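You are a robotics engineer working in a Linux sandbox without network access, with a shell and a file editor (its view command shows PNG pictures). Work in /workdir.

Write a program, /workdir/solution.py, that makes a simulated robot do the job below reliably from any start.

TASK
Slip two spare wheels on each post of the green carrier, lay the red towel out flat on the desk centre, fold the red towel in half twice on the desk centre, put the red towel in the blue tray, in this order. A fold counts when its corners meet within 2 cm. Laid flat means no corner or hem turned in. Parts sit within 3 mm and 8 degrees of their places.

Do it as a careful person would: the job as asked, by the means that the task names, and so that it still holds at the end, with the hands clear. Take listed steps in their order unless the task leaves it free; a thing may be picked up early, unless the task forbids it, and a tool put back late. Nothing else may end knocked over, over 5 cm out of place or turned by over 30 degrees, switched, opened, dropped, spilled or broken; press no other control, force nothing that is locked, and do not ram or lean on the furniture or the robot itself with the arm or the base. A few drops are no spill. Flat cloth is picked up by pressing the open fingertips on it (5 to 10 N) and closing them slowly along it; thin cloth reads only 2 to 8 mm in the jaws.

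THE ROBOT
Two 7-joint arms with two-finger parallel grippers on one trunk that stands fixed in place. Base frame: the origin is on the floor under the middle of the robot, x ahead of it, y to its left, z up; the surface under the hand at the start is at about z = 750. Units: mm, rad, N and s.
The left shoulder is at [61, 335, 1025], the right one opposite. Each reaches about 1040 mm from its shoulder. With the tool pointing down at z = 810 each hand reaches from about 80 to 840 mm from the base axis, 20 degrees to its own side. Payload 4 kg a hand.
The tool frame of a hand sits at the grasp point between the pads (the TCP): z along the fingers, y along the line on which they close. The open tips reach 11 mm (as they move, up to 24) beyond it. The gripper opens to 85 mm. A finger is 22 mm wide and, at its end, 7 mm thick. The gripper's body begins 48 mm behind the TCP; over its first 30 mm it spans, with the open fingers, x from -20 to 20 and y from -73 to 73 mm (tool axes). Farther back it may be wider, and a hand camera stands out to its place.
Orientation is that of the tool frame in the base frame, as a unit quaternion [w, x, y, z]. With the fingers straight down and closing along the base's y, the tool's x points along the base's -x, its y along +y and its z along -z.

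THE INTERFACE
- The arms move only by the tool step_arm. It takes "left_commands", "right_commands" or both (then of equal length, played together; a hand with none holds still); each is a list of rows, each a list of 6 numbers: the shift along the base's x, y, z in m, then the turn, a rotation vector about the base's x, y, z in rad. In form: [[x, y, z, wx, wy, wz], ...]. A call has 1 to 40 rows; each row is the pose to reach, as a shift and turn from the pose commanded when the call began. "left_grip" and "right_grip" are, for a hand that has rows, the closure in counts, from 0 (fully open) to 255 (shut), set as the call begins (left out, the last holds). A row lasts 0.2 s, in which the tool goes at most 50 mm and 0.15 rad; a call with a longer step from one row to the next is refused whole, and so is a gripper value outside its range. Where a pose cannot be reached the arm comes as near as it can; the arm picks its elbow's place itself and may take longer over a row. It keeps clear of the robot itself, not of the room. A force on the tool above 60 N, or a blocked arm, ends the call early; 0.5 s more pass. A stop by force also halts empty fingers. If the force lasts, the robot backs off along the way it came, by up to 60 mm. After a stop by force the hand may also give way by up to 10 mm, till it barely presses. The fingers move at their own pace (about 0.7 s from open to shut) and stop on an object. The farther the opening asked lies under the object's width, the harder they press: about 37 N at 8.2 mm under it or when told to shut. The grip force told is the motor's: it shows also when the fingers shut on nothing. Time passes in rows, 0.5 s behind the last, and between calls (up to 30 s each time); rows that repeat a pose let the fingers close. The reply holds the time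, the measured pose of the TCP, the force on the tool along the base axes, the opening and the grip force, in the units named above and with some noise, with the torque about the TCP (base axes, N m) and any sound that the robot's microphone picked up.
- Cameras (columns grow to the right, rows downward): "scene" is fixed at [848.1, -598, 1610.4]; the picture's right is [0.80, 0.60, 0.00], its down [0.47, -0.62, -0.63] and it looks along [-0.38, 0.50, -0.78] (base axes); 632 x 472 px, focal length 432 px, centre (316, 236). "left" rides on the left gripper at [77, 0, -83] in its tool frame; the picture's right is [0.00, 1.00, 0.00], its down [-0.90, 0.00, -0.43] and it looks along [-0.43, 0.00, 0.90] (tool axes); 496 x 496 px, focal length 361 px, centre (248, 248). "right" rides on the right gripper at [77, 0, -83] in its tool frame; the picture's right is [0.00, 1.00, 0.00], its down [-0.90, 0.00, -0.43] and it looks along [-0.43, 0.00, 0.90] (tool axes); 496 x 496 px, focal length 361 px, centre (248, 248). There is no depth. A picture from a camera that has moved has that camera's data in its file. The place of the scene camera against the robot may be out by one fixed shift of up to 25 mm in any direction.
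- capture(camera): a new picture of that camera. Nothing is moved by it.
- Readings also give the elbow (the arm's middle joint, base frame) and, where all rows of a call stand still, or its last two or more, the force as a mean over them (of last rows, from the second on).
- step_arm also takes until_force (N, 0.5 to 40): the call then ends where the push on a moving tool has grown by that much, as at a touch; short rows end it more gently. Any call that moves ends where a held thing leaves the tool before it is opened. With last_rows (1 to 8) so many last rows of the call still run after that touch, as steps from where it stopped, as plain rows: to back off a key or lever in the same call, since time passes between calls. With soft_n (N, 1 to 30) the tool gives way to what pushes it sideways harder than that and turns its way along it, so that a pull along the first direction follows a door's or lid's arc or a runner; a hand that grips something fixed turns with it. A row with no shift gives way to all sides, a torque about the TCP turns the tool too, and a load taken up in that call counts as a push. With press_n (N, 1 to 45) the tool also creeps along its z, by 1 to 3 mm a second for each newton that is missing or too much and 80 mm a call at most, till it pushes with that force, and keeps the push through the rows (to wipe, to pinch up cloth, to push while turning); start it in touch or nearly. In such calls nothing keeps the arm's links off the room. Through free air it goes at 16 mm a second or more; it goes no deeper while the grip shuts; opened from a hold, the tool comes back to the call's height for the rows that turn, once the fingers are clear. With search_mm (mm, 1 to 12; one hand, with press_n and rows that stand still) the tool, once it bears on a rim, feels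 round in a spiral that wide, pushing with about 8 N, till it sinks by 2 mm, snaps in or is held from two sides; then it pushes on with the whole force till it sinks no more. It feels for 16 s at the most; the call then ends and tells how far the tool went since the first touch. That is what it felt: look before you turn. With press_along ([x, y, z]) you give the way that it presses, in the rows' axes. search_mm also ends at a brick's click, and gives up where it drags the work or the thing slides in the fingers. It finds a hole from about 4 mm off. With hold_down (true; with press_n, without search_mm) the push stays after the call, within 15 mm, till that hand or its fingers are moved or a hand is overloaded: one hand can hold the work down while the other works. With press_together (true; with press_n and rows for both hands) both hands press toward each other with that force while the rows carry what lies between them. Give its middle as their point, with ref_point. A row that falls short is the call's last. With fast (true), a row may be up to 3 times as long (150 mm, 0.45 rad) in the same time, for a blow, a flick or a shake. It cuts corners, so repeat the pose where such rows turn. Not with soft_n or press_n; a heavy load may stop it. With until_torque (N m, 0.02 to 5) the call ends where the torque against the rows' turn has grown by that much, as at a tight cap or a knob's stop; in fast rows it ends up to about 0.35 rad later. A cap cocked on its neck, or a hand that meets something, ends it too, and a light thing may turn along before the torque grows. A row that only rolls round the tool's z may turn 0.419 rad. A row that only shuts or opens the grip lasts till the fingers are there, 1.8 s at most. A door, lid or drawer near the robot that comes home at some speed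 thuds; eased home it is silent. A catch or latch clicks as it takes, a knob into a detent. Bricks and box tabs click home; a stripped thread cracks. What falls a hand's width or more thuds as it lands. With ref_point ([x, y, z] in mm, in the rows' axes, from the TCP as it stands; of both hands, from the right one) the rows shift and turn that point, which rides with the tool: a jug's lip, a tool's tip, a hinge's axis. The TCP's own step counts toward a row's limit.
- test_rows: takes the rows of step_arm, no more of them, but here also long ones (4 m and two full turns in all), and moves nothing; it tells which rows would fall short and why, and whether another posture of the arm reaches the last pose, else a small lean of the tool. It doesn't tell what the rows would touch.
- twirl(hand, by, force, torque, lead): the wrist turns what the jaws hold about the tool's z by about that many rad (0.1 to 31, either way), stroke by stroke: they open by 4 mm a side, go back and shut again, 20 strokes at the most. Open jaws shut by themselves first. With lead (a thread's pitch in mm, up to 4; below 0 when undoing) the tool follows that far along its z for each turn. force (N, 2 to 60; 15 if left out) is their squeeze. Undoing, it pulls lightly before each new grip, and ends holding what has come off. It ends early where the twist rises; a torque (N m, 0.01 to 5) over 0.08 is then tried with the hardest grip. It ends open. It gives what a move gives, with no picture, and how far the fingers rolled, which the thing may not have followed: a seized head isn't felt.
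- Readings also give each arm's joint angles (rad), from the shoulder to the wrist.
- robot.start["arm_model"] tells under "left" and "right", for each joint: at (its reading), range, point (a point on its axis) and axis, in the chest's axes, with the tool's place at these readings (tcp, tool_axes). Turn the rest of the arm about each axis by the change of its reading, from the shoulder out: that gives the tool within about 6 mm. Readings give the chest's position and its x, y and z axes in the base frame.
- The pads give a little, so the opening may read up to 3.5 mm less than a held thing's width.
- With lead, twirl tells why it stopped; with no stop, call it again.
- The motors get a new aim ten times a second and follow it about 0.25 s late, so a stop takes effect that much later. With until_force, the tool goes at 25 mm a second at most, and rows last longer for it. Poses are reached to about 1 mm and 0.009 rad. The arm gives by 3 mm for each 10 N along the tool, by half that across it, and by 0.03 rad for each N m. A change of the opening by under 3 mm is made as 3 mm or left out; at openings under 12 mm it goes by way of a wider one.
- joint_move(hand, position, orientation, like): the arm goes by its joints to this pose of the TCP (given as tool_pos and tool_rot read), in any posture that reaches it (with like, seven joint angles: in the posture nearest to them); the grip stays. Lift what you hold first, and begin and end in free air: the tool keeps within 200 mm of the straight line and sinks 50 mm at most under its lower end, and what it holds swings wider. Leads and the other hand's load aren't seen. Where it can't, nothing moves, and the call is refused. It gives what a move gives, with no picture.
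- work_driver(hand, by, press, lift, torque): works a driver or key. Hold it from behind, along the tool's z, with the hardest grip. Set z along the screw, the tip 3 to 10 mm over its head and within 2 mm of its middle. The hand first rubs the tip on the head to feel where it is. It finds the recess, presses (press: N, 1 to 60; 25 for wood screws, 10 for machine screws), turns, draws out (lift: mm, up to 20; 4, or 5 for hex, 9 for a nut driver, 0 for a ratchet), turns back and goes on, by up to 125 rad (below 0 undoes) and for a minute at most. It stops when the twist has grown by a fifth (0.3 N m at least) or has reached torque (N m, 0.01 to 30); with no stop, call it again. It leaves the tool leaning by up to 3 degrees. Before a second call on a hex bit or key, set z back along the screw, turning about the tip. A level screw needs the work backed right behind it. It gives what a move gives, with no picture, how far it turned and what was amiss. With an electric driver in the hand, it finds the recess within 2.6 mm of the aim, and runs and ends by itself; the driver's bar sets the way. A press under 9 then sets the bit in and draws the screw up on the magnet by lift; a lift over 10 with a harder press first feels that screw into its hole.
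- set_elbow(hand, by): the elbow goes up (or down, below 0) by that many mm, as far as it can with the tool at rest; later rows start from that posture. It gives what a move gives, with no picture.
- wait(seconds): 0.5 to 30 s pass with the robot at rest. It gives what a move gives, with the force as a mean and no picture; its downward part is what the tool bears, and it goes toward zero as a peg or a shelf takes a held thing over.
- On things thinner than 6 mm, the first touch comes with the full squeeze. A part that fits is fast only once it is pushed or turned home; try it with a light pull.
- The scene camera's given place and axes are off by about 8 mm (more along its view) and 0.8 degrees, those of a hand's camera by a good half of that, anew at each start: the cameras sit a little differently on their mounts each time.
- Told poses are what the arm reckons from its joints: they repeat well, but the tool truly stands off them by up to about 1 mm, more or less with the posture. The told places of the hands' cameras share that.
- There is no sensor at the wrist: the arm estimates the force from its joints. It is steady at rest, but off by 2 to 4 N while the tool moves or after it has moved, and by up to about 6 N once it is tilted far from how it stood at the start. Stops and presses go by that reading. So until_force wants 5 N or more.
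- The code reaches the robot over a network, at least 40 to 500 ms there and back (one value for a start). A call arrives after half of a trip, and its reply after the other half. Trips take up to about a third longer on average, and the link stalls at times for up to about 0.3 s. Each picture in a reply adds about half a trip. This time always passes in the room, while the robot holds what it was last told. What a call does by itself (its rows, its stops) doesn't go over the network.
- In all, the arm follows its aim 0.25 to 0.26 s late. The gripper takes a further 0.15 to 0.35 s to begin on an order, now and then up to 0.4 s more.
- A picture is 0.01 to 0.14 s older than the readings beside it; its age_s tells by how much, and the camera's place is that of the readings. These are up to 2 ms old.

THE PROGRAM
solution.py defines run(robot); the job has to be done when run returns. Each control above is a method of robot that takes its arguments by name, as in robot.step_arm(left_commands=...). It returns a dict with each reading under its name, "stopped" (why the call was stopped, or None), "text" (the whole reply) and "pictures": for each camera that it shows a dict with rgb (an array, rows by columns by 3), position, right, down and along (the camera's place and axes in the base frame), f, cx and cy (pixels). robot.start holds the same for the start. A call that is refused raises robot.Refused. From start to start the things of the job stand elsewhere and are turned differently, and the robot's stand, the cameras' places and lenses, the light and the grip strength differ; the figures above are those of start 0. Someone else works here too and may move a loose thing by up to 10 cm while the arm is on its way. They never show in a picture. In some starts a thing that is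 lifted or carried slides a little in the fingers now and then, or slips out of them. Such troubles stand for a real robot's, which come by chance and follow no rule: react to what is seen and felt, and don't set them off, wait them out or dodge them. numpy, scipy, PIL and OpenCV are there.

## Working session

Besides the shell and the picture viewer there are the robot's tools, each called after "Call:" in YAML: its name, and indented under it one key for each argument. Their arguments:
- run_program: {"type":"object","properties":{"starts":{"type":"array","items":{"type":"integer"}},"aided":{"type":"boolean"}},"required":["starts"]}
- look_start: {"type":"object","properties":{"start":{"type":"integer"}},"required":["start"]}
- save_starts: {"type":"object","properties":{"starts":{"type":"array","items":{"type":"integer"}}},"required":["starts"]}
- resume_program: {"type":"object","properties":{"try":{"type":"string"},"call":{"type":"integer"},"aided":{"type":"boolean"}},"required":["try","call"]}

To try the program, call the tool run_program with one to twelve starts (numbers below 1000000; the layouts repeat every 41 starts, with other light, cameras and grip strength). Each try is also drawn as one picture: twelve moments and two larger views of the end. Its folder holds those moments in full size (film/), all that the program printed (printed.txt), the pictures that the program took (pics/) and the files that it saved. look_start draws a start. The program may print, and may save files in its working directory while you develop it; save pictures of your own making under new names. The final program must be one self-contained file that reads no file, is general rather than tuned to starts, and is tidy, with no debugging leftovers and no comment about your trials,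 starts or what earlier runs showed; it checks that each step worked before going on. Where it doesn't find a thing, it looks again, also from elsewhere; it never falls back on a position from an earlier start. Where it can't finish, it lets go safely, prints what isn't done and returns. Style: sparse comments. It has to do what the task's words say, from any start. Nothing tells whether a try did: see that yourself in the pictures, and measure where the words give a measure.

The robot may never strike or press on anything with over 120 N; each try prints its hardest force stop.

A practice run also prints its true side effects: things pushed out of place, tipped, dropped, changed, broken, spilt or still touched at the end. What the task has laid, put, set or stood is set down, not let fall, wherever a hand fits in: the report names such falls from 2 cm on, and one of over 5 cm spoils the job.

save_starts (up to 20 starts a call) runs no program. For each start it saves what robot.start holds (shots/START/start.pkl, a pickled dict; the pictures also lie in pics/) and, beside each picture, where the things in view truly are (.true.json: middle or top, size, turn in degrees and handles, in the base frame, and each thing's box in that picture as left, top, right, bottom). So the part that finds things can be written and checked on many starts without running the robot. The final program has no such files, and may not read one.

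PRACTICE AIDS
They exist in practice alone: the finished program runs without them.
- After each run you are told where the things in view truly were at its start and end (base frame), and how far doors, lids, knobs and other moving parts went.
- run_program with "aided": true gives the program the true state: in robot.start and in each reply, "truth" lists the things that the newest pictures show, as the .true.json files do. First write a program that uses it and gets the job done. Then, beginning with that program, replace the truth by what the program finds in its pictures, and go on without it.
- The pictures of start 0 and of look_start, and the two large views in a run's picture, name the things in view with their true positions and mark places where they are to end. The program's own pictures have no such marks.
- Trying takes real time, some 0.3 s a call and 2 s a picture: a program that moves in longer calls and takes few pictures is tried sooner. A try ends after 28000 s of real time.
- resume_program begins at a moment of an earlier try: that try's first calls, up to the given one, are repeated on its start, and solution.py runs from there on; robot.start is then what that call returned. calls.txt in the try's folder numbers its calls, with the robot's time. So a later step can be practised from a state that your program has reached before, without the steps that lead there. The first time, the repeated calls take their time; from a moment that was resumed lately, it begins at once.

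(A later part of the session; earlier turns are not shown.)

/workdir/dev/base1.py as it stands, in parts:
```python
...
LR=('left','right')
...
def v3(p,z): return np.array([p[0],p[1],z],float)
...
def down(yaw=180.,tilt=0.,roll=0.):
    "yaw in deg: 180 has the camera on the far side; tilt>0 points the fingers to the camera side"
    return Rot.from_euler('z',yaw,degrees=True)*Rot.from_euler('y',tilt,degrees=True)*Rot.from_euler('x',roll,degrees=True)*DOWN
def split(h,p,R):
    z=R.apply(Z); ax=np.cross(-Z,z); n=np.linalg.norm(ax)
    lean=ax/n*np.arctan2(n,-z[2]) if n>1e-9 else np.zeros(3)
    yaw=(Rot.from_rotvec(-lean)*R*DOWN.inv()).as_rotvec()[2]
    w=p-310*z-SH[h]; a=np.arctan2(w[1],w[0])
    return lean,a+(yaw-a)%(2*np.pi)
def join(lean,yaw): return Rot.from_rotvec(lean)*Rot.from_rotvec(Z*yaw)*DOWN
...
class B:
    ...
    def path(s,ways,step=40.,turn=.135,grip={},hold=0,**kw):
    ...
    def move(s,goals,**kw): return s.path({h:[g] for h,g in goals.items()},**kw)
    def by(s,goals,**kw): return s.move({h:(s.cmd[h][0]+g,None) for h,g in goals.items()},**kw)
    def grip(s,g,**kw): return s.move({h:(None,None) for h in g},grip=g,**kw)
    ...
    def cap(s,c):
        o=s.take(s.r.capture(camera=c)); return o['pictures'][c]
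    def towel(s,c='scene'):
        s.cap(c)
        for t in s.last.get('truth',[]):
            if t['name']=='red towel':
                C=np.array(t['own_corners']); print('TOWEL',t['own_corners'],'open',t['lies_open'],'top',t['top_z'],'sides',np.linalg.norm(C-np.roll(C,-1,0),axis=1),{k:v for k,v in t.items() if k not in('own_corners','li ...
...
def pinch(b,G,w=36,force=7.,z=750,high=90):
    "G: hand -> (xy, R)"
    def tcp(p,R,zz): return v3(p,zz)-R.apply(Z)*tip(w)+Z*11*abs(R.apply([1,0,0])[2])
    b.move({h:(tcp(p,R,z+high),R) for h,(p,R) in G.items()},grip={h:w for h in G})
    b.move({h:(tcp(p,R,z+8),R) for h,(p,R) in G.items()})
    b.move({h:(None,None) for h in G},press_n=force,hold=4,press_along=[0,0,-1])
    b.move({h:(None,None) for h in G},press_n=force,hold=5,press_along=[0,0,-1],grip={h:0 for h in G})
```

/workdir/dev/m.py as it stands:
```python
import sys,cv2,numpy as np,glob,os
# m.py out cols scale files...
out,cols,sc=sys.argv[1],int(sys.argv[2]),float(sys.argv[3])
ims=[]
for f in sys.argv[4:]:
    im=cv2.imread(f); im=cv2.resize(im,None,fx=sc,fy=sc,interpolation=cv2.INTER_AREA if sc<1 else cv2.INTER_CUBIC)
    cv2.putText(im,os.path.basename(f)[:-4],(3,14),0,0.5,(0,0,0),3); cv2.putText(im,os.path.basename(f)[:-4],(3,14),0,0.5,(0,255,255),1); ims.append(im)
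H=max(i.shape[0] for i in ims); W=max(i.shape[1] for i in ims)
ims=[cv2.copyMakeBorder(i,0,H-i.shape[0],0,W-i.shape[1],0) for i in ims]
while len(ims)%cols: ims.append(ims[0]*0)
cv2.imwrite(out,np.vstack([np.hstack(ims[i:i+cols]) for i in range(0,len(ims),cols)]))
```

Call:
resume_program:
  try: "runs/007_start2"
  call: 12
  aided: true

```text
start 2: the program ran to its end; ended at 50 s after 20 calls; force stops 0; side effects: none; picture: runs/008_start2/film.png
truly, at the start (base frame, mm): green wheel carrier middle [679.0, -324.0, 789.0], turned -80.0 degrees; white-rimmed spare wheel middle [535.0, -349.0, 768.0], turned 3.0 degrees; white-rimmed spare wheel middle [528.0, -427.0, 768.0], turned 77.0 degrees; white-rimmed spare wheel middle [598.0, -295.0, 768.0], turned -80.0 degrees; white-rimmed spare wheel middle [612.0, -378.0, 768.0], turned -80.0 degrees; red towel middle [638.0, 28.0, 769.0], its own corners [[626.0, 72.0, 753.0], [529.0, -14.0, 759.0], [742.0, -64.0, 753.0], [630.0, 166.0, 753.0]], 29% lying open; desk centre top [665.0, -40.0, 750.0], turned -90.0 degrees; pit tray top [595.0, 316.0, 754.0], turned -91.0 degrees; small plywood board middle [605.0, -337.0, 753.0], turned -80.0 degrees
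truly, at the end (base frame, mm): green wheel carrier middle [679.0, -324.0, 789.0], turned -80.0 degrees; white-rimmed spare wheel middle [535.0, -349.0, 768.0], turned 3.0 degrees; white-rimmed spare wheel middle [528.0, -427.0, 768.0], turned 77.0 degrees; white-rimmed spare wheel middle [598.0, -295.0, 768.0], turned -80.0 degrees; white-rimmed spare wheel middle [612.0, -378.0, 768.0], turned -80.0 degrees; red towel middle [629.0, -60.0, 755.0], its own corners [[801.0, 55.0, 753.0], [728.0, -206.0, 753.0], [518.0, -170.0, 759.0], [530.0, 96.0, 757.0]], 79% lying open; desk centre top [665.0, -40.0, 750.0], turned -90.0 degrees; pit tray top [595.0, 316.0, 754.0], turned -91.0 degrees; blue tray middle [595.0, 316.0, 765.0], turned -91.0 degrees
truly, parts that move: right suspension arm turns from 0 (shut) to 22 (open) degrees: -0 at the start, -0 to -0 on the way, -0 at the end
41.5 247.3 354.3] {'centre': [637.0, -53.0, 964.0]}
move 5s clk 33.7 err 2.0  ('l', [830.7, 77.0, 1140.1], [-3.5, -3.0, -0.9], 3.6) ('r', [829.7, -155.6, 1141.9], [-3.5, 4.0, -2.5], 3.6)
TOWEL [[878.0, 81.0, 778.0], [825.0, -177.0, 779.0], [860.0, -160.0, 1132.0], [871.0, 85.0, 1136.0]] open 0.11 top 1163.0 sides [263.4 355.1 245.3 358.1] {'centre': [860.0, -46.0, 969.0]}
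move 3s clk 35.3 err 1.9  ('l', [800.9, 77.6, 1060.6], [-2.5, -3.1, 2.3], 3.6) ('r', [799.4, -155.7, 1061.6], [-2.3, 3.5, -1.5], 3.6)
TOWEL [[855.0, 86.0, 759.0], [801.0, -178.0, 753.0], [828.0, -161.0, 1047.0], [840.0, 85.0, 1050.0]] open 0.18 top 1078.0 sides [269.5 295.7 246.3 291.4] {'centre': [829.0, -47.0, 895.0]}
move 5s clk 37.4 err 1.9  ('l', [700.6, 77.8, 959.6], [-0.1, -2.2, 0.8], 3.6) ('r', [699.5, -155.9, 961.5], [-1.2, 2.6, -1.9], 3.6)
TOWEL [[855.0, 86.0, 753.0], [802.0, -180.0, 753.0], [724.0, -161.0, 941.0], [735.0, 85.0, 940.0]] open 0.42 top 967.0 sides [271.2 204.4 246.2 222.2] {'centre': [760.0, -50.0, 822.0]}
move 5s clk 39.6 err 1.9  ('l', [600.6, 77.8, 860.1], [-1.3, -2.7, 0.4], 3.6) ('r', [599.8, -156.1, 861.0], [-0.8, 1.4, -0.4], 3.6)
TOWEL [[856.0, 80.0, 753.0], [782.0, -184.0, 753.0], [615.0, -161.0, 834.0], [627.0, 86.0, 830.0]] open 0.66 top 853.0 sides [274.2 187.  247.3 241.7] {'centre': [708.0, -53.0, 776.0]}
move 4s clk 41.5 err 2.2  ('l', [501.0, 77.9, 785.5], [0.8, -2.4, 0.0], 3.6) ('r', [499.6, -156.5, 787.0], [1.0, 4.0, -0.8], 3.6)
TOWEL [[801.0, 55.0, 753.0], [728.0, -206.0, 753.0], [509.0, -162.0, 758.0], [519.0, 89.0, 757.0]] open 0.77 top 779.0 sides [271.  223.4 251.2 284.1] {'centre': [629.0, -61.0, 755.0]}
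move 4s clk 43.3 err 2.2  ('l', [501.2, 77.8, 784.6], [0.7, -0.4, -0.5], 40.3) ('r', [499.9, -156.3, 785.9], [0.6, 1.4, -1.1], 40.3)
TOWEL [[801.0, 55.0, 753.0], [728.0, -206.0, 753.0], [516.0, -168.0, 760.0], [528.0, 94.0, 757.0]] open 0.78 top 774.0 sides [271.  215.5 262.3 275.8] {'centre': [629.0, -60.0, 755.0]}
move 2s clk 44.7 err 2.0  ('l', [480.6, 77.9, 845.0], [1.1, -1.2, -1.4], 40.3) ('r', [479.6, -156.8, 846.3], [-1.5, 0.0, -0.2], 40.3)
move 2s clk 47.9 err 2.2  ('l', [451.5, 331.6, 1049.8], [0.0, -0.4, 0.6], 85.3) ('r', [599.9, -40.9, 1101.1], [-1.5, -0.1, -1.6], 84.2)
TOWEL [[801.0, 55.0, 753.0], [728.0, -206.0, 753.0], [518.0, -170.0, 759.0], [530.0, 96.0, 757.0]] open 0.79 top 770.0 sides [271.  213.1 266.3 274.1] {'centre': [629.0, -60.0, 755.0]}
move 1s clk 49.8 err 1.3  ('r', [600.2, -40.8, 1201.0], [-1.7, 1.0, -3.7], 84.2)
```

```bash
cd /workdir; R=runs/008_start2; python3 dev/m.py v/a.png 3 1 $(ls $R/pics/*.png | tail -n 9)
```

```text
(no output)
```

View /workdir/v/a.png

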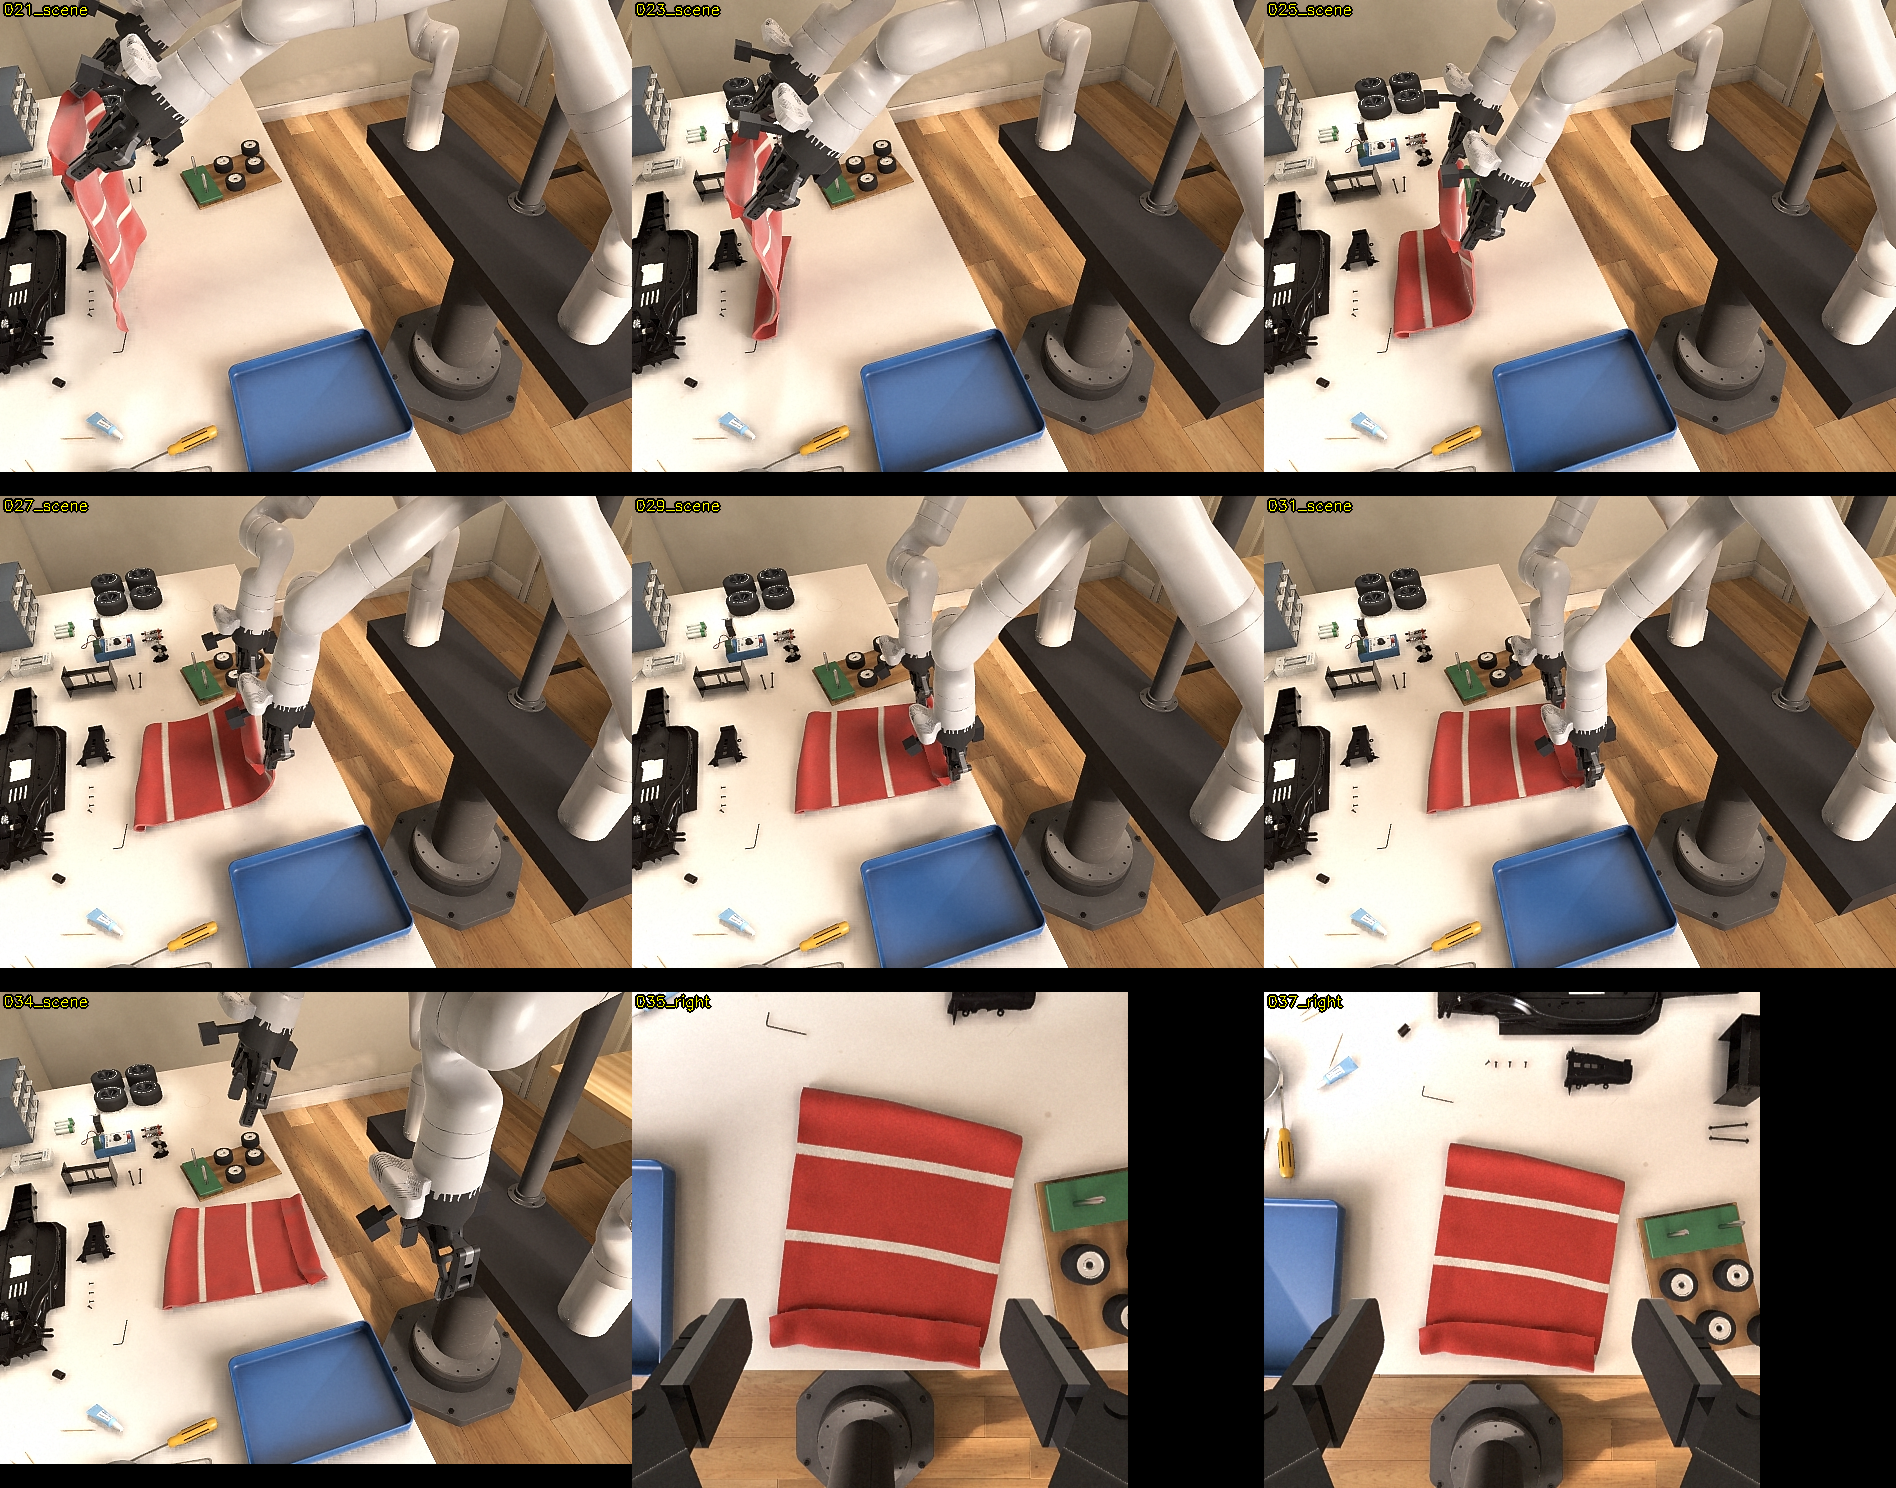

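```bash
cd /workdir; cat > dev/e3.py <<'E'
def run(robot):
    b=B(robot)
    def both(x,z,t): return {'left':([x,77,z],down(180,t)),'right':([x,-157,z],down(180,t))}
    b.move(both(560,1140,35))
    b.move(both(390,1130,25)); b.towel()
    b.move(both(390,900,25)); b.towel()
    b.move(both(500,820,25),step=25); b.towel()
    b.move(both(700,800,25),step=25); b.towel()
    b.move(both(818,780,30),step=25); b.towel()
    b.grip({'left':40,'right':40}); b.towel()
    b.by({h:[0,0,60] for h in LR})
    b.move({'left':([450,330,1050],down()),'right':([600,-40,1100],down(180,25))},grip={'left':85,'right':85}); b.towel(); b.cap('right')
    b.move({'right':([560,-40,1200],down(180,25))}); b.cap('right')
E
cat dev/base1.py dev/e3.py > solution.py
```

```text
(no output)
```

Call:
resume_program:
  try: "runs/007_start2"
  call: 12
  aided: true

```text
start 2: the program ran to its end; ended at 52 s after 19 calls; force stops 0; side effects: none; picture: runs/009_start2/film.png
truly, at the start (base frame, mm): green wheel carrier middle [679.0, -324.0, 789.0], turned -80.0 degrees; white-rimmed spare wheel middle [535.0, -349.0, 768.0], turned 3.0 degrees; white-rimmed spare wheel middle [528.0, -427.0, 768.0], turned 77.0 degrees; white-rimmed spare wheel middle [598.0, -295.0, 768.0], turned -80.0 degrees; white-rimmed spare wheel middle [612.0, -378.0, 768.0], turned -80.0 degrees; red towel middle [638.0, 28.0, 769.0], its own corners [[626.0, 72.0, 753.0], [529.0, -14.0, 759.0], [742.0, -64.0, 753.0], [630.0, 166.0, 753.0]], 29% lying open; desk centre top [665.0, -40.0, 750.0], turned -90.0 degrees; pit tray top [595.0, 316.0, 754.0], turned -91.0 degrees; small plywood board middle [605.0, -337.0, 753.0], turned -80.0 degrees
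truly, at the end (base frame, mm): green wheel carrier middle [679.0, -324.0, 789.0], turned -80.0 degrees; white-rimmed spare wheel middle [535.0, -349.0, 768.0], turned 3.0 degrees; white-rimmed spare wheel middle [528.0, -427.0, 768.0], turned 77.0 degrees; white-rimmed spare wheel middle [598.0, -295.0, 768.0], turned -80.0 degrees; white-rimmed spare wheel middle [612.0, -378.0, 768.0], turned -80.0 degrees; red towel middle [675.0, -33.0, 753.0], its own corners [[489.0, 117.0, 759.0], [470.0, -161.0, 753.0], [859.0, -168.0, 753.0], [875.0, 96.0, 753.0]], 99% lying open; desk centre top [665.0, -40.0, 750.0], turned -90.0 degrees; pit tray top [595.0, 316.0, 754.0], turned -91.0 degrees; blue tray middle [595.0, 316.0, 765.0], turned -91.0 degrees
truly, parts that move: right suspension arm turns from 0 (shut) to 22 (open) degrees: -0 at the start, -0 to -0 on the way, -0 at the end
 [559.2, -157.1, 1140.8], [-1.7, 2.9, -3.7], 3.6)
move 5s clk 33.3 err 1.7  ('l', [391.0, 78.4, 1130.1], [-0.8, -3.0, -0.3], 3.6) ('r', [389.2, -157.4, 1131.2], [-1.3, 3.5, -2.0], 3.6)
TOWEL [[384.0, 70.0, 754.0], [336.0, -199.0, 777.0], [409.0, -163.0, 1106.0], [423.0, 86.0, 1105.0]] open 0.16 top 1131.0 sides [274.2 338.9 249.4 353.5] {'centre': [387.0, -54.0, 953.0]}
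move 5s clk 35.5 err 2.0  ('l', [390.2, 78.1, 900.6], [-1.0, -3.2, 1.0], 3.6) ('r', [390.4, -157.4, 901.9], [0.1, 3.0, -1.1], 3.6)
TOWEL [[396.0, 67.0, 524.0], [322.0, -188.0, 549.0], [410.0, -164.0, 876.0], [422.0, 86.0, 875.0]] open 0.12 top 901.0 sides [266.7 339.5 250.3 352.5] {'centre': [392.0, -55.0, 724.0]}
move 5s clk 37.7 err 1.8  ('l', [500.2, 77.0, 821.0], [-1.8, -1.6, 0.7], 3.6) ('r', [499.3, -157.1, 821.7], [-1.3, 2.8, -2.0], 3.6)
TOWEL [[462.0, 95.0, 476.0], [436.0, -175.0, 471.0], [519.0, -163.0, 796.0], [531.0, 85.0, 796.0]] open 0.22 top 821.0 sides [271.3 335.6 248.3 327.5] {'centre': [469.0, -43.0, 658.0]}
move 8s clk 40.6 err 0.8  ('l', [700.3, 77.5, 800.5], [-2.2, -2.5, -1.0], 3.6) ('r', [699.7, -157.1, 800.5], [-1.8, 3.4, -0.9], 3.6)
TOWEL [[450.0, 111.0, 669.0], [438.0, -161.0, 650.0], [719.0, -163.0, 775.0], [731.0, 85.0, 776.0]] open 0.73 top 801.0 sides [272.9 307.6 248.3 301.8] {'centre': [567.0, -37.0, 745.0]}
move 5s clk 42.6 err 1.7  ('l', [818.9, 77.5, 781.3], [-3.5, -2.8, 2.0], 3.6) ('r', [818.1, -157.3, 780.7], [-0.3, 2.6, -0.8], 3.6)
TOWEL [[488.0, 116.0, 760.0], [468.0, -160.0, 753.0], [839.0, -163.0, 757.0], [852.0, 85.0, 759.0]] open 0.96 top 785.0 sides [276.8 371.  248.3 365.3] {'centre': [673.0, -35.0, 754.0]}
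move 4s clk 44.3 err 2.5  ('l', [819.2, 79.1, 779.6], [-1.8, 0.7, 1.4], 40.3) ('r', [817.9, -158.1, 781.3], [-1.1, 0.4, -2.0], 40.3)
TOWEL [[489.0, 117.0, 759.0], [470.0, -161.0, 753.0], [859.0, -168.0, 753.0], [857.0, 86.0, 753.0]] open 0.97 top 769.0 sides [278.7 389.1 254.  369.4] {'centre': [675.0, -35.0, 753.0]}
move 2s clk 45.8 err 2.2  ('l', [818.9, 79.0, 840.2], [-1.5, 0.5, 0.3], 40.3) ('r', [818.0, -157.8, 841.4], [-2.3, -0.5, -1.3], 40.3)
move 3s clk 49.9 err 2.3  ('l', [451.6, 331.6, 1049.5], [0.7, -0.8, -0.3], 85.3) ('r', [600.0, -40.6, 1101.4], [-2.3, -0.3, -2.0], 84.2)
TOWEL [[489.0, 117.0, 759.0], [470.0, -161.0, 753.0], [859.0, -168.0, 753.0], [875.0, 96.0, 753.0]] open 0.99 top 759.0 sides [278.7 389.1 264.5 386.6] {'centre': [675.0, -33.0, 753.0]}
move 1s clk 51.8 err 1.1  ('r', [559.4, -40.3, 1200.9], [-1.3, 1.6, -1.7], 84.2)
```

```bash
cd /workdir; R=$(ls -d runs/* | tail -1); python3 dev/m.py v/a.png 3 1 $(ls $R/pics/*.png | tail -n 9)
```

```text
(no output)
```

View /workdir/v/a.png

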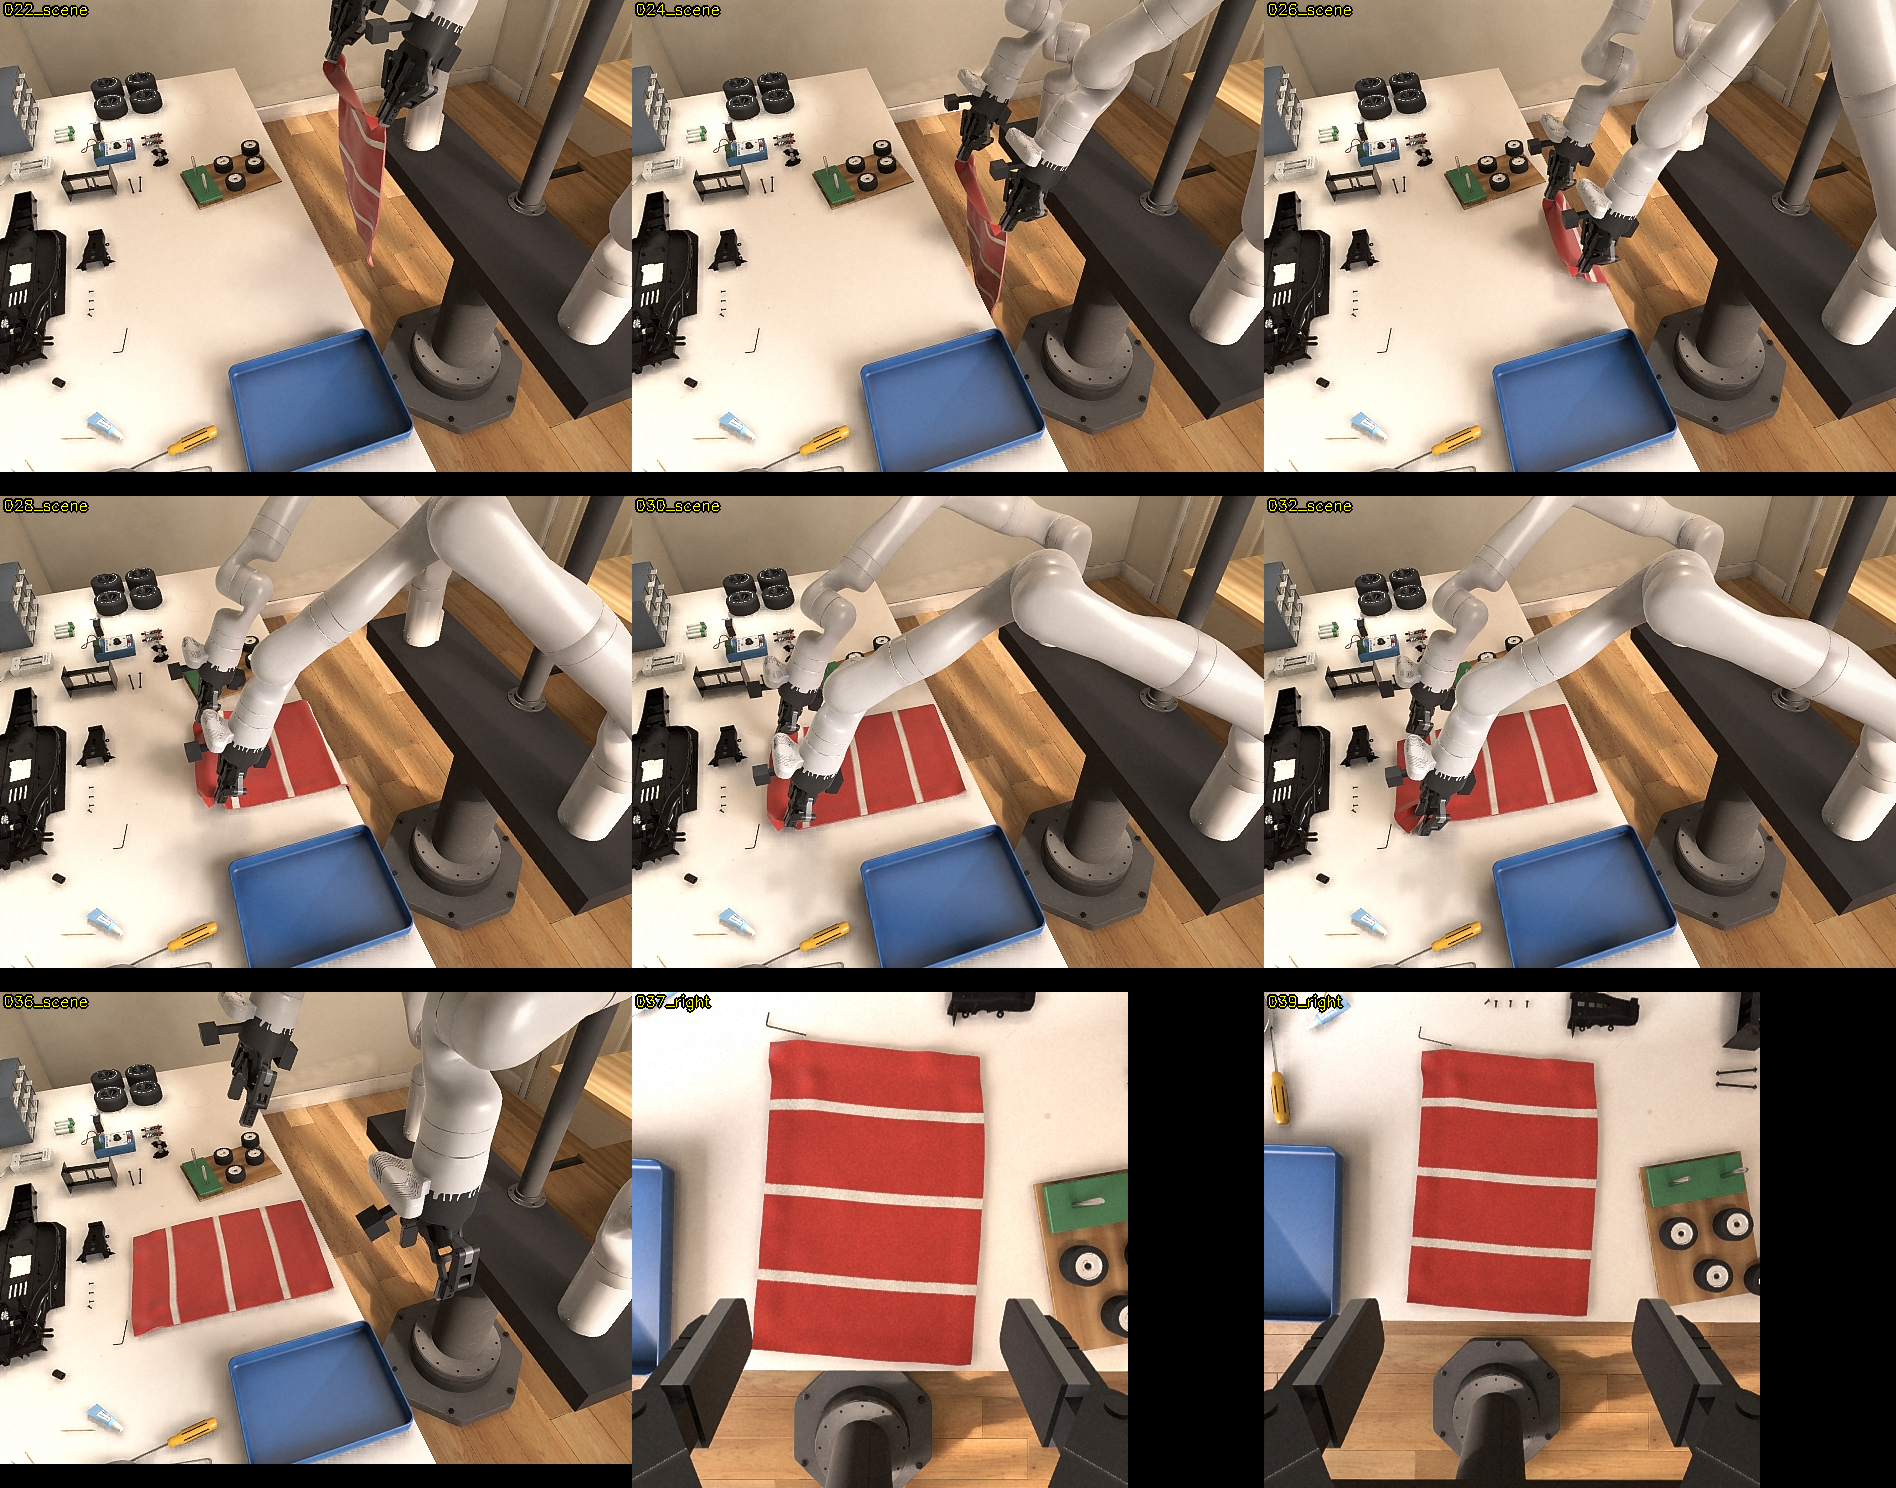

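```bash
cd /workdir; tail -2 runs/009_start2/calls.txt; cat >> dev/base1.py <<'E'
def lean(R,dx=0,dy=0):
    "turn R so that the fingers point dx degrees toward +x and dy degrees toward +y"
    return Rot.from_rotvec(np.radians([dy,-dx,0]))*R
def overhead(b,x=560,y=-40):
    b.move({'left':([450,330,1000],down()),'right':([x,y,1100],down(180,25))},grip={'left':85,'right':85}); C=b.towel('right'); return C
E
cat > dev/e4.py <<'E'
def run(robot):
    b=B(robot)
    C=b.towel('right')
    S={'left':C[0],'right':C[1]}; T={'left':C[3],'right':C[2]}; sg={'left':1,'right':-1}
    R={'left':down(270),'right':down(90)}
    b.move({'left':([450,200,950],R['left']),'right':([450,-200,950],R['right'])})
    P={h:S[h][:2]+[10,-sg[h]*16] for h in LR}
    pinch(b,{h:(P[h],R[h]) for h in LR},w=36)
    b.cap('left'); b.cap('right')
    E={h:T[h][:2]+[-15,-sg[h]*16] for h in LR}
    def at(h,t):
        s=(1-np.cos(np.pi*t))/2; Rh=lean(R[h],25*s)
        return (v3(P[h]+(E[h]-P[h])*s,757+8*t+120*np.sin(np.pi*t))-Rh.apply(Z)*24,Rh)
    b.path({h:[at(h,t) for t in np.linspace(0,.5,9)[1:]] for h in LR},step=30); b.towel(); b.cap('left')
    b.path({h:[at(h,t) for t in np.linspace(.5,1,9)[1:]] for h in LR},step=30); b.towel(); b.cap('left'); b.cap('right')
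    b.grip({'left':30,'right':30}); b.towel('left')
    b.by({h:[10,0,60] for h in LR})
    overhead(b)
E
cat dev/base1.py dev/e4.py > solution.py
```

```text
30 51.8 s step_arm
31 51.9 s capture
```

Call:
resume_program:
  try: "runs/009_start2"
  call: 31
  aided: true

```text
start 2: the program ran to its end; ended at 81 s after 20 calls; force stops 0; side effects: none; picture: runs/010_start2/film.png
truly, at the start (base frame, mm): green wheel carrier middle [679.0, -324.0, 789.0], turned -80.0 degrees; white-rimmed spare wheel middle [535.0, -349.0, 768.0], turned 3.0 degrees; white-rimmed spare wheel middle [528.0, -427.0, 768.0], turned 77.0 degrees; white-rimmed spare wheel middle [598.0, -295.0, 768.0], turned -80.0 degrees; white-rimmed spare wheel middle [612.0, -378.0, 768.0], turned -80.0 degrees; red towel middle [638.0, 28.0, 769.0], its own corners [[626.0, 72.0, 753.0], [529.0, -14.0, 759.0], [742.0, -64.0, 753.0], [630.0, 166.0, 753.0]], 29% lying open; desk centre top [665.0, -40.0, 750.0], turned -90.0 degrees; pit tray top [595.0, 316.0, 754.0], turned -91.0 degrees; small plywood board middle [605.0, -337.0, 753.0], turned -80.0 degrees
truly, at the end (base frame, mm): green wheel carrier middle [679.0, -324.0, 789.0], turned -80.0 degrees; white-rimmed spare wheel middle [535.0, -349.0, 768.0], turned 3.0 degrees; white-rimmed spare wheel middle [528.0, -427.0, 768.0], turned 77.0 degrees; white-rimmed spare wheel middle [598.0, -295.0, 768.0], turned -80.0 degrees; white-rimmed spare wheel middle [612.0, -378.0, 768.0], turned -80.0 degrees; red towel middle [767.0, -39.0, 756.0], its own corners [[869.0, 94.0, 758.0], [856.0, -169.0, 772.0], [839.0, -181.0, 753.0], [863.0, 92.0, 753.0]], 51% lying open; desk centre top [665.0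, -40.0, 750.0], turned -90.0 degrees; pit tray top [595.0, 316.0, 754.0], turned -91.0 degrees; blue tray middle [595.0, 316.0, 765.0], turned -91.0 degrees; small screwdriver middle [835.0, 314.0, 758.0], turned 7.0 degrees; 3 mm silver hex key middle [812.0, 359.0, 751.0], turned -10.0 degrees
truly, parts that move: right suspension arm turns from 0 (shut) to 22 (open) degrees: -0 at the start, -0 to -0 on the way, -0 at the end; crown gear turns from 0 (shut) to 360 (open) degrees: -0 at the start, -0 to -0 on the way, -0 at the end; pinion shaft turns from 0 (shut) to 360 (open) degrees: -0 at the start, -0 to -0 on the way, -0 at the end
TOWEL [[489.0, 117.0, 759.0], [470.0, -161.0, 753.0], [859.0, -168.0, 753.0], [875.0, 96.0, 753.0]] open 0.99 top 759.0 sides [278.7 389.1 264.5 386.6] {'centre': [675.0, -33.0, 753.0]}
move 3s clk 56.7 err 0.9  ('l', [449.3, 199.6, 950.4], [0.7, -0.6, -0.7], 85.3) ('r', [450.6, -200.4, 949.5], [-0.2, -0.2, -1.6], 84.2)
move 1s clk 58.7 err 1.0  ('l', [498.3, 101.4, 862.5], [-1.5, -0.9, 0.0], 37.1) ('r', [480.6, -145.3, 861.3], [-0.8, 1.1, 0.5], 37.1)
move 2s clk 60.1 err 1.4  ('l', [497.9, 101.2, 780.4], [-0.1, -0.1, 0.2], 37.1) ('r', [480.5, -145.0, 778.6], [-1.1, -0.1, 0.2], 37.1)
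move 3s clk 61.8 err 4.5  ('l', [498.6, 101.3, 775.4], [-1.3, 1.0, 6.5], 37.4) ('r', [481.2, -144.9, 775.7], [-1.2, 0.0, 6.7], 37.4)
move 7s clk 64.4 err 2.1  ('l', [499.2, 101.0, 776.6], [-1.9, 0.2, 7.4], 2.9) ('r', [482.2, -144.4, 777.5], [0.4, 0.5, 6.8], 2.9)
move 10s clk 68.3 err 5.1  ('l', [673.2, 91.3, 899.5], [-1.3, 0.5, 0.9], 2.5) ('r', [655.4, -149.4, 899.6], [-2.1, 0.3, -0.6], 1.4)
TOWEL [[675.0, 102.0, 889.0], [654.0, -159.0, 863.0], [845.0, -178.0, 753.0], [867.0, 91.0, 753.0]] open 0.63 top 891.0 sides [263.1 221.2 269.9 235.5] {'centre': [709.0, -36.0, 777.0]}
move 10s clk 72.1 err 4.4  ('l', [849.8, 80.7, 783.8], [-1.4, 0.7, 4.1], 2.5) ('r', [832.3, -153.0, 782.8], [-2.6, 0.3, -0.5], 0.0)
TOWEL [[854.0, 92.0, 775.0], [833.0, -163.0, 758.0], [845.0, -179.0, 752.0], [872.0, 91.0, 756.0]] open 0.5 top 776.0 sides [256.4  20.9 271.4  26.2] {'centre': [774.0, -39.0, 756.0]}
move 3s clk 74.4 err 3.5  ('l', [849.0, 80.9, 784.4], [-2.4, 0.9, 4.2], 32.8) ('r', [831.8, -153.1, 784.2], [-2.8, 0.6, 1.8], 33.8)
TOWEL [[863.0, 94.0, 759.0], [822.0, -163.0, 756.0], [833.0, -180.0, 752.0], [860.0, 91.0, 752.0]] open 0.49 top 773.0 sides [260.3  20.6 272.3   8.2] {'centre': [766.0, -39.0, 756.0]}
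move 3s clk 76.6 err 4.8  ('l', [858.1, 80.8, 842.4], [-2.2, 1.4, -0.8], 32.4) ('r', [843.5, -153.1, 842.3], [-1.4, 1.0, -2.3], 32.8)
move 2s clk 80.6 err 5.2  ('l', [448.5, 330.2, 995.5], [0.5, 0.3, -0.7], 85.0) ('r', [558.7, -41.4, 1095.2], [-2.3, 1.0, -1.2], 85.0)
TOWEL [[869.0, 94.0, 758.0], [856.0, -169.0, 772.0], [839.0, -181.0, 753.0], [863.0, 92.0, 753.0]] open 0.51 top 772.0 sides [263.7  28.2 274.1   8.1] {'centre': [767.0, -39.0, 756.0]}
```

```bash
cd /workdir; R=$(ls -d runs/* | tail -1); head -8 $R/printed.txt | cut -c1-250; python3 dev/m.py v/a.png 3 1 $(ls $R/pics/*.png | tail -n 9)
```

```text
TOWEL [[489.0, 117.0, 759.0], [470.0, -161.0, 753.0], [859.0, -168.0, 753.0], [875.0, 96.0, 753.0]] open 0.99 top 759.0 sides [278.7 389.1 264.5 386.6] {'centre': [675.0, -33.0, 753.0]}
move 3s clk 56.7 err 0.9  ('l', [449.3, 199.6, 950.4], [0.7, -0.6, -0.7], 85.3) ('r', [450.6, -200.4, 949.5], [-0.2, -0.2, -1.6], 84.2)
move 1s clk 58.7 err 1.0  ('l', [498.3, 101.4, 862.5], [-1.5, -0.9, 0.0], 37.1) ('r', [480.6, -145.3, 861.3], [-0.8, 1.1, 0.5], 37.1)
move 2s clk 60.1 err 1.4  ('l', [497.9, 101.2, 780.4], [-0.1, -0.1, 0.2], 37.1) ('r', [480.5, -145.0, 778.6], [-1.1, -0.1, 0.2], 37.1)
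move 3s clk 61.8 err 4.5  ('l', [498.6, 101.3, 775.4], [-1.3, 1.0, 6.5], 37.4) ('r', [481.2, -144.9, 775.7], [-1.2, 0.0, 6.7], 37.4)
move 7s clk 64.4 err 2.1  ('l', [499.2, 101.0, 776.6], [-1.9, 0.2, 7.4], 2.9) ('r', [482.2, -144.4, 777.5], [0.4, 0.5, 6.8], 2.9)
move 10s clk 68.3 err 5.1  ('l', [673.2, 91.3, 899.5], [-1.3, 0.5, 0.9], 2.5) ('r', [655.4, -149.4, 899.6], [-2.1, 0.3, -0.6], 1.4)
TOWEL [[675.0, 102.0, 889.0], [654.0, -159.0, 863.0], [845.0, -178.0, 753.0], [867.0, 91.0, 753.0]] open 0.63 top 891.0 sides [263.1 221.2 269.9 235.5] {'centre': [709.0, -36.0, 777.0]}
```

View /workdir/v/a.png

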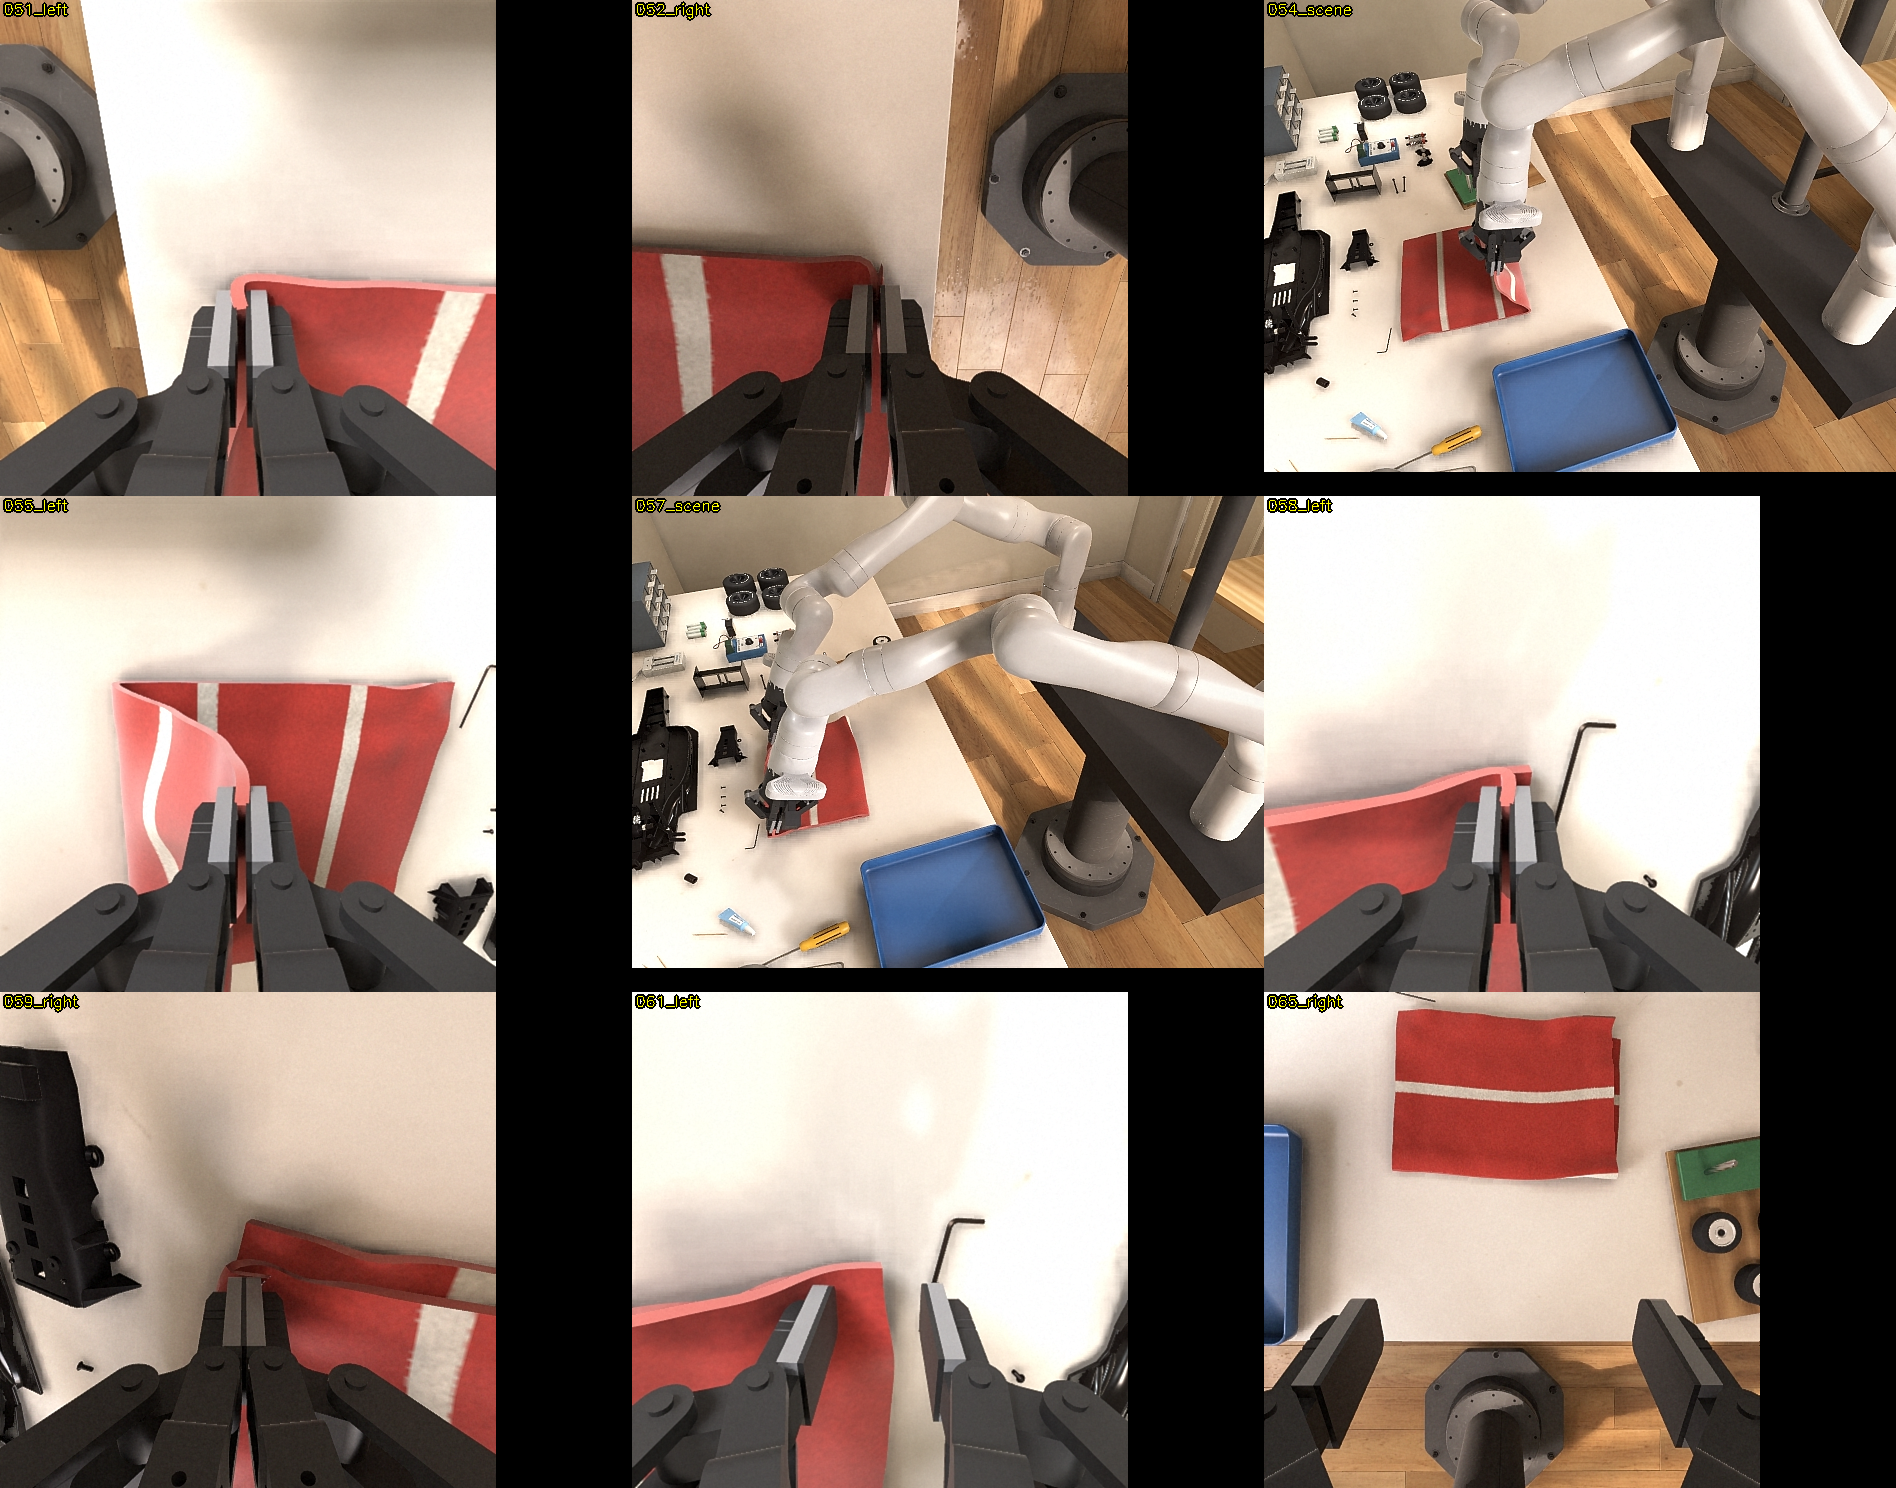

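```bash
cd /workdir; cat >> dev/base1.py <<'E'
def arc(P,E,R0,R1,h,H=120,z1=765,n=16):
    l0,y0=split(h,v3(P,775),R0); l1,y1=split(h,v3(E,775),R1); out=[]
    for t in np.linspace(0,1,n+1)[1:]:
        s=(1-np.cos(np.pi*t))/2; Rh=join(l0+(l1-l0)*s,y0+(y1-y0)*s)
        out.append((v3(P+(E-P)*s,757+(z1-757)*t+H*np.sin(np.pi*t))-Rh.apply(Z)*24,Rh))
    return out
E
cat > dev/e4.py <<'E'
def run(robot):
    b=B(robot)
    C=b.towel('right'); h='right'
    R=down(90)
    b.move({'left':([560,250,900],down(90,-20)),'right':([450,-50,950],R)})
    P=(C[0]+C[1])[:2]/2+[12,0]; E=(C[2]+C[3])[:2]/2+[-25,0]
    pinch(b,{h:(P,R)},w=36)
    b.towel('right'); b.cap('left')
    A=arc(P,E,R,lean(R,25),h,H=130)
    b.path({h:A[:8]},step=30); b.towel(); b.cap('left')
    b.path({h:A[8:]},step=30); b.towel(); b.cap('left')
    b.grip({h:30})
    b.by({h:[10,0,60]})
    C=overhead(b,620)
    b.move({'right':([560,-330,950],down(270,-10))})
    h='left'; R=down(180,15)
    P=np.array([(C[0][0]+C[3][0])/2-90,(C[0][1]+C[3][1])/2-12+5]); E=np.array([(C[1][0]+C[2][0])/2-90,(C[1][1]+C[2][1])/2+25])
    pinch(b,{h:(P,R)},w=40)
    b.towel('left')
    A=arc(P,E,R,lean(R,10,-20),h,H=90,z1=772)
    b.path({h:A[:8]},step=30); b.towel(); 
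    b.path({h:A[8:]},step=30); b.towel('left')
    b.grip({h:30})
    b.by({h:[0,-10,60]})
    C=overhead(b,620)
E
cat dev/base1.py dev/e4.py > solution.py
```

```text
(no output)
```

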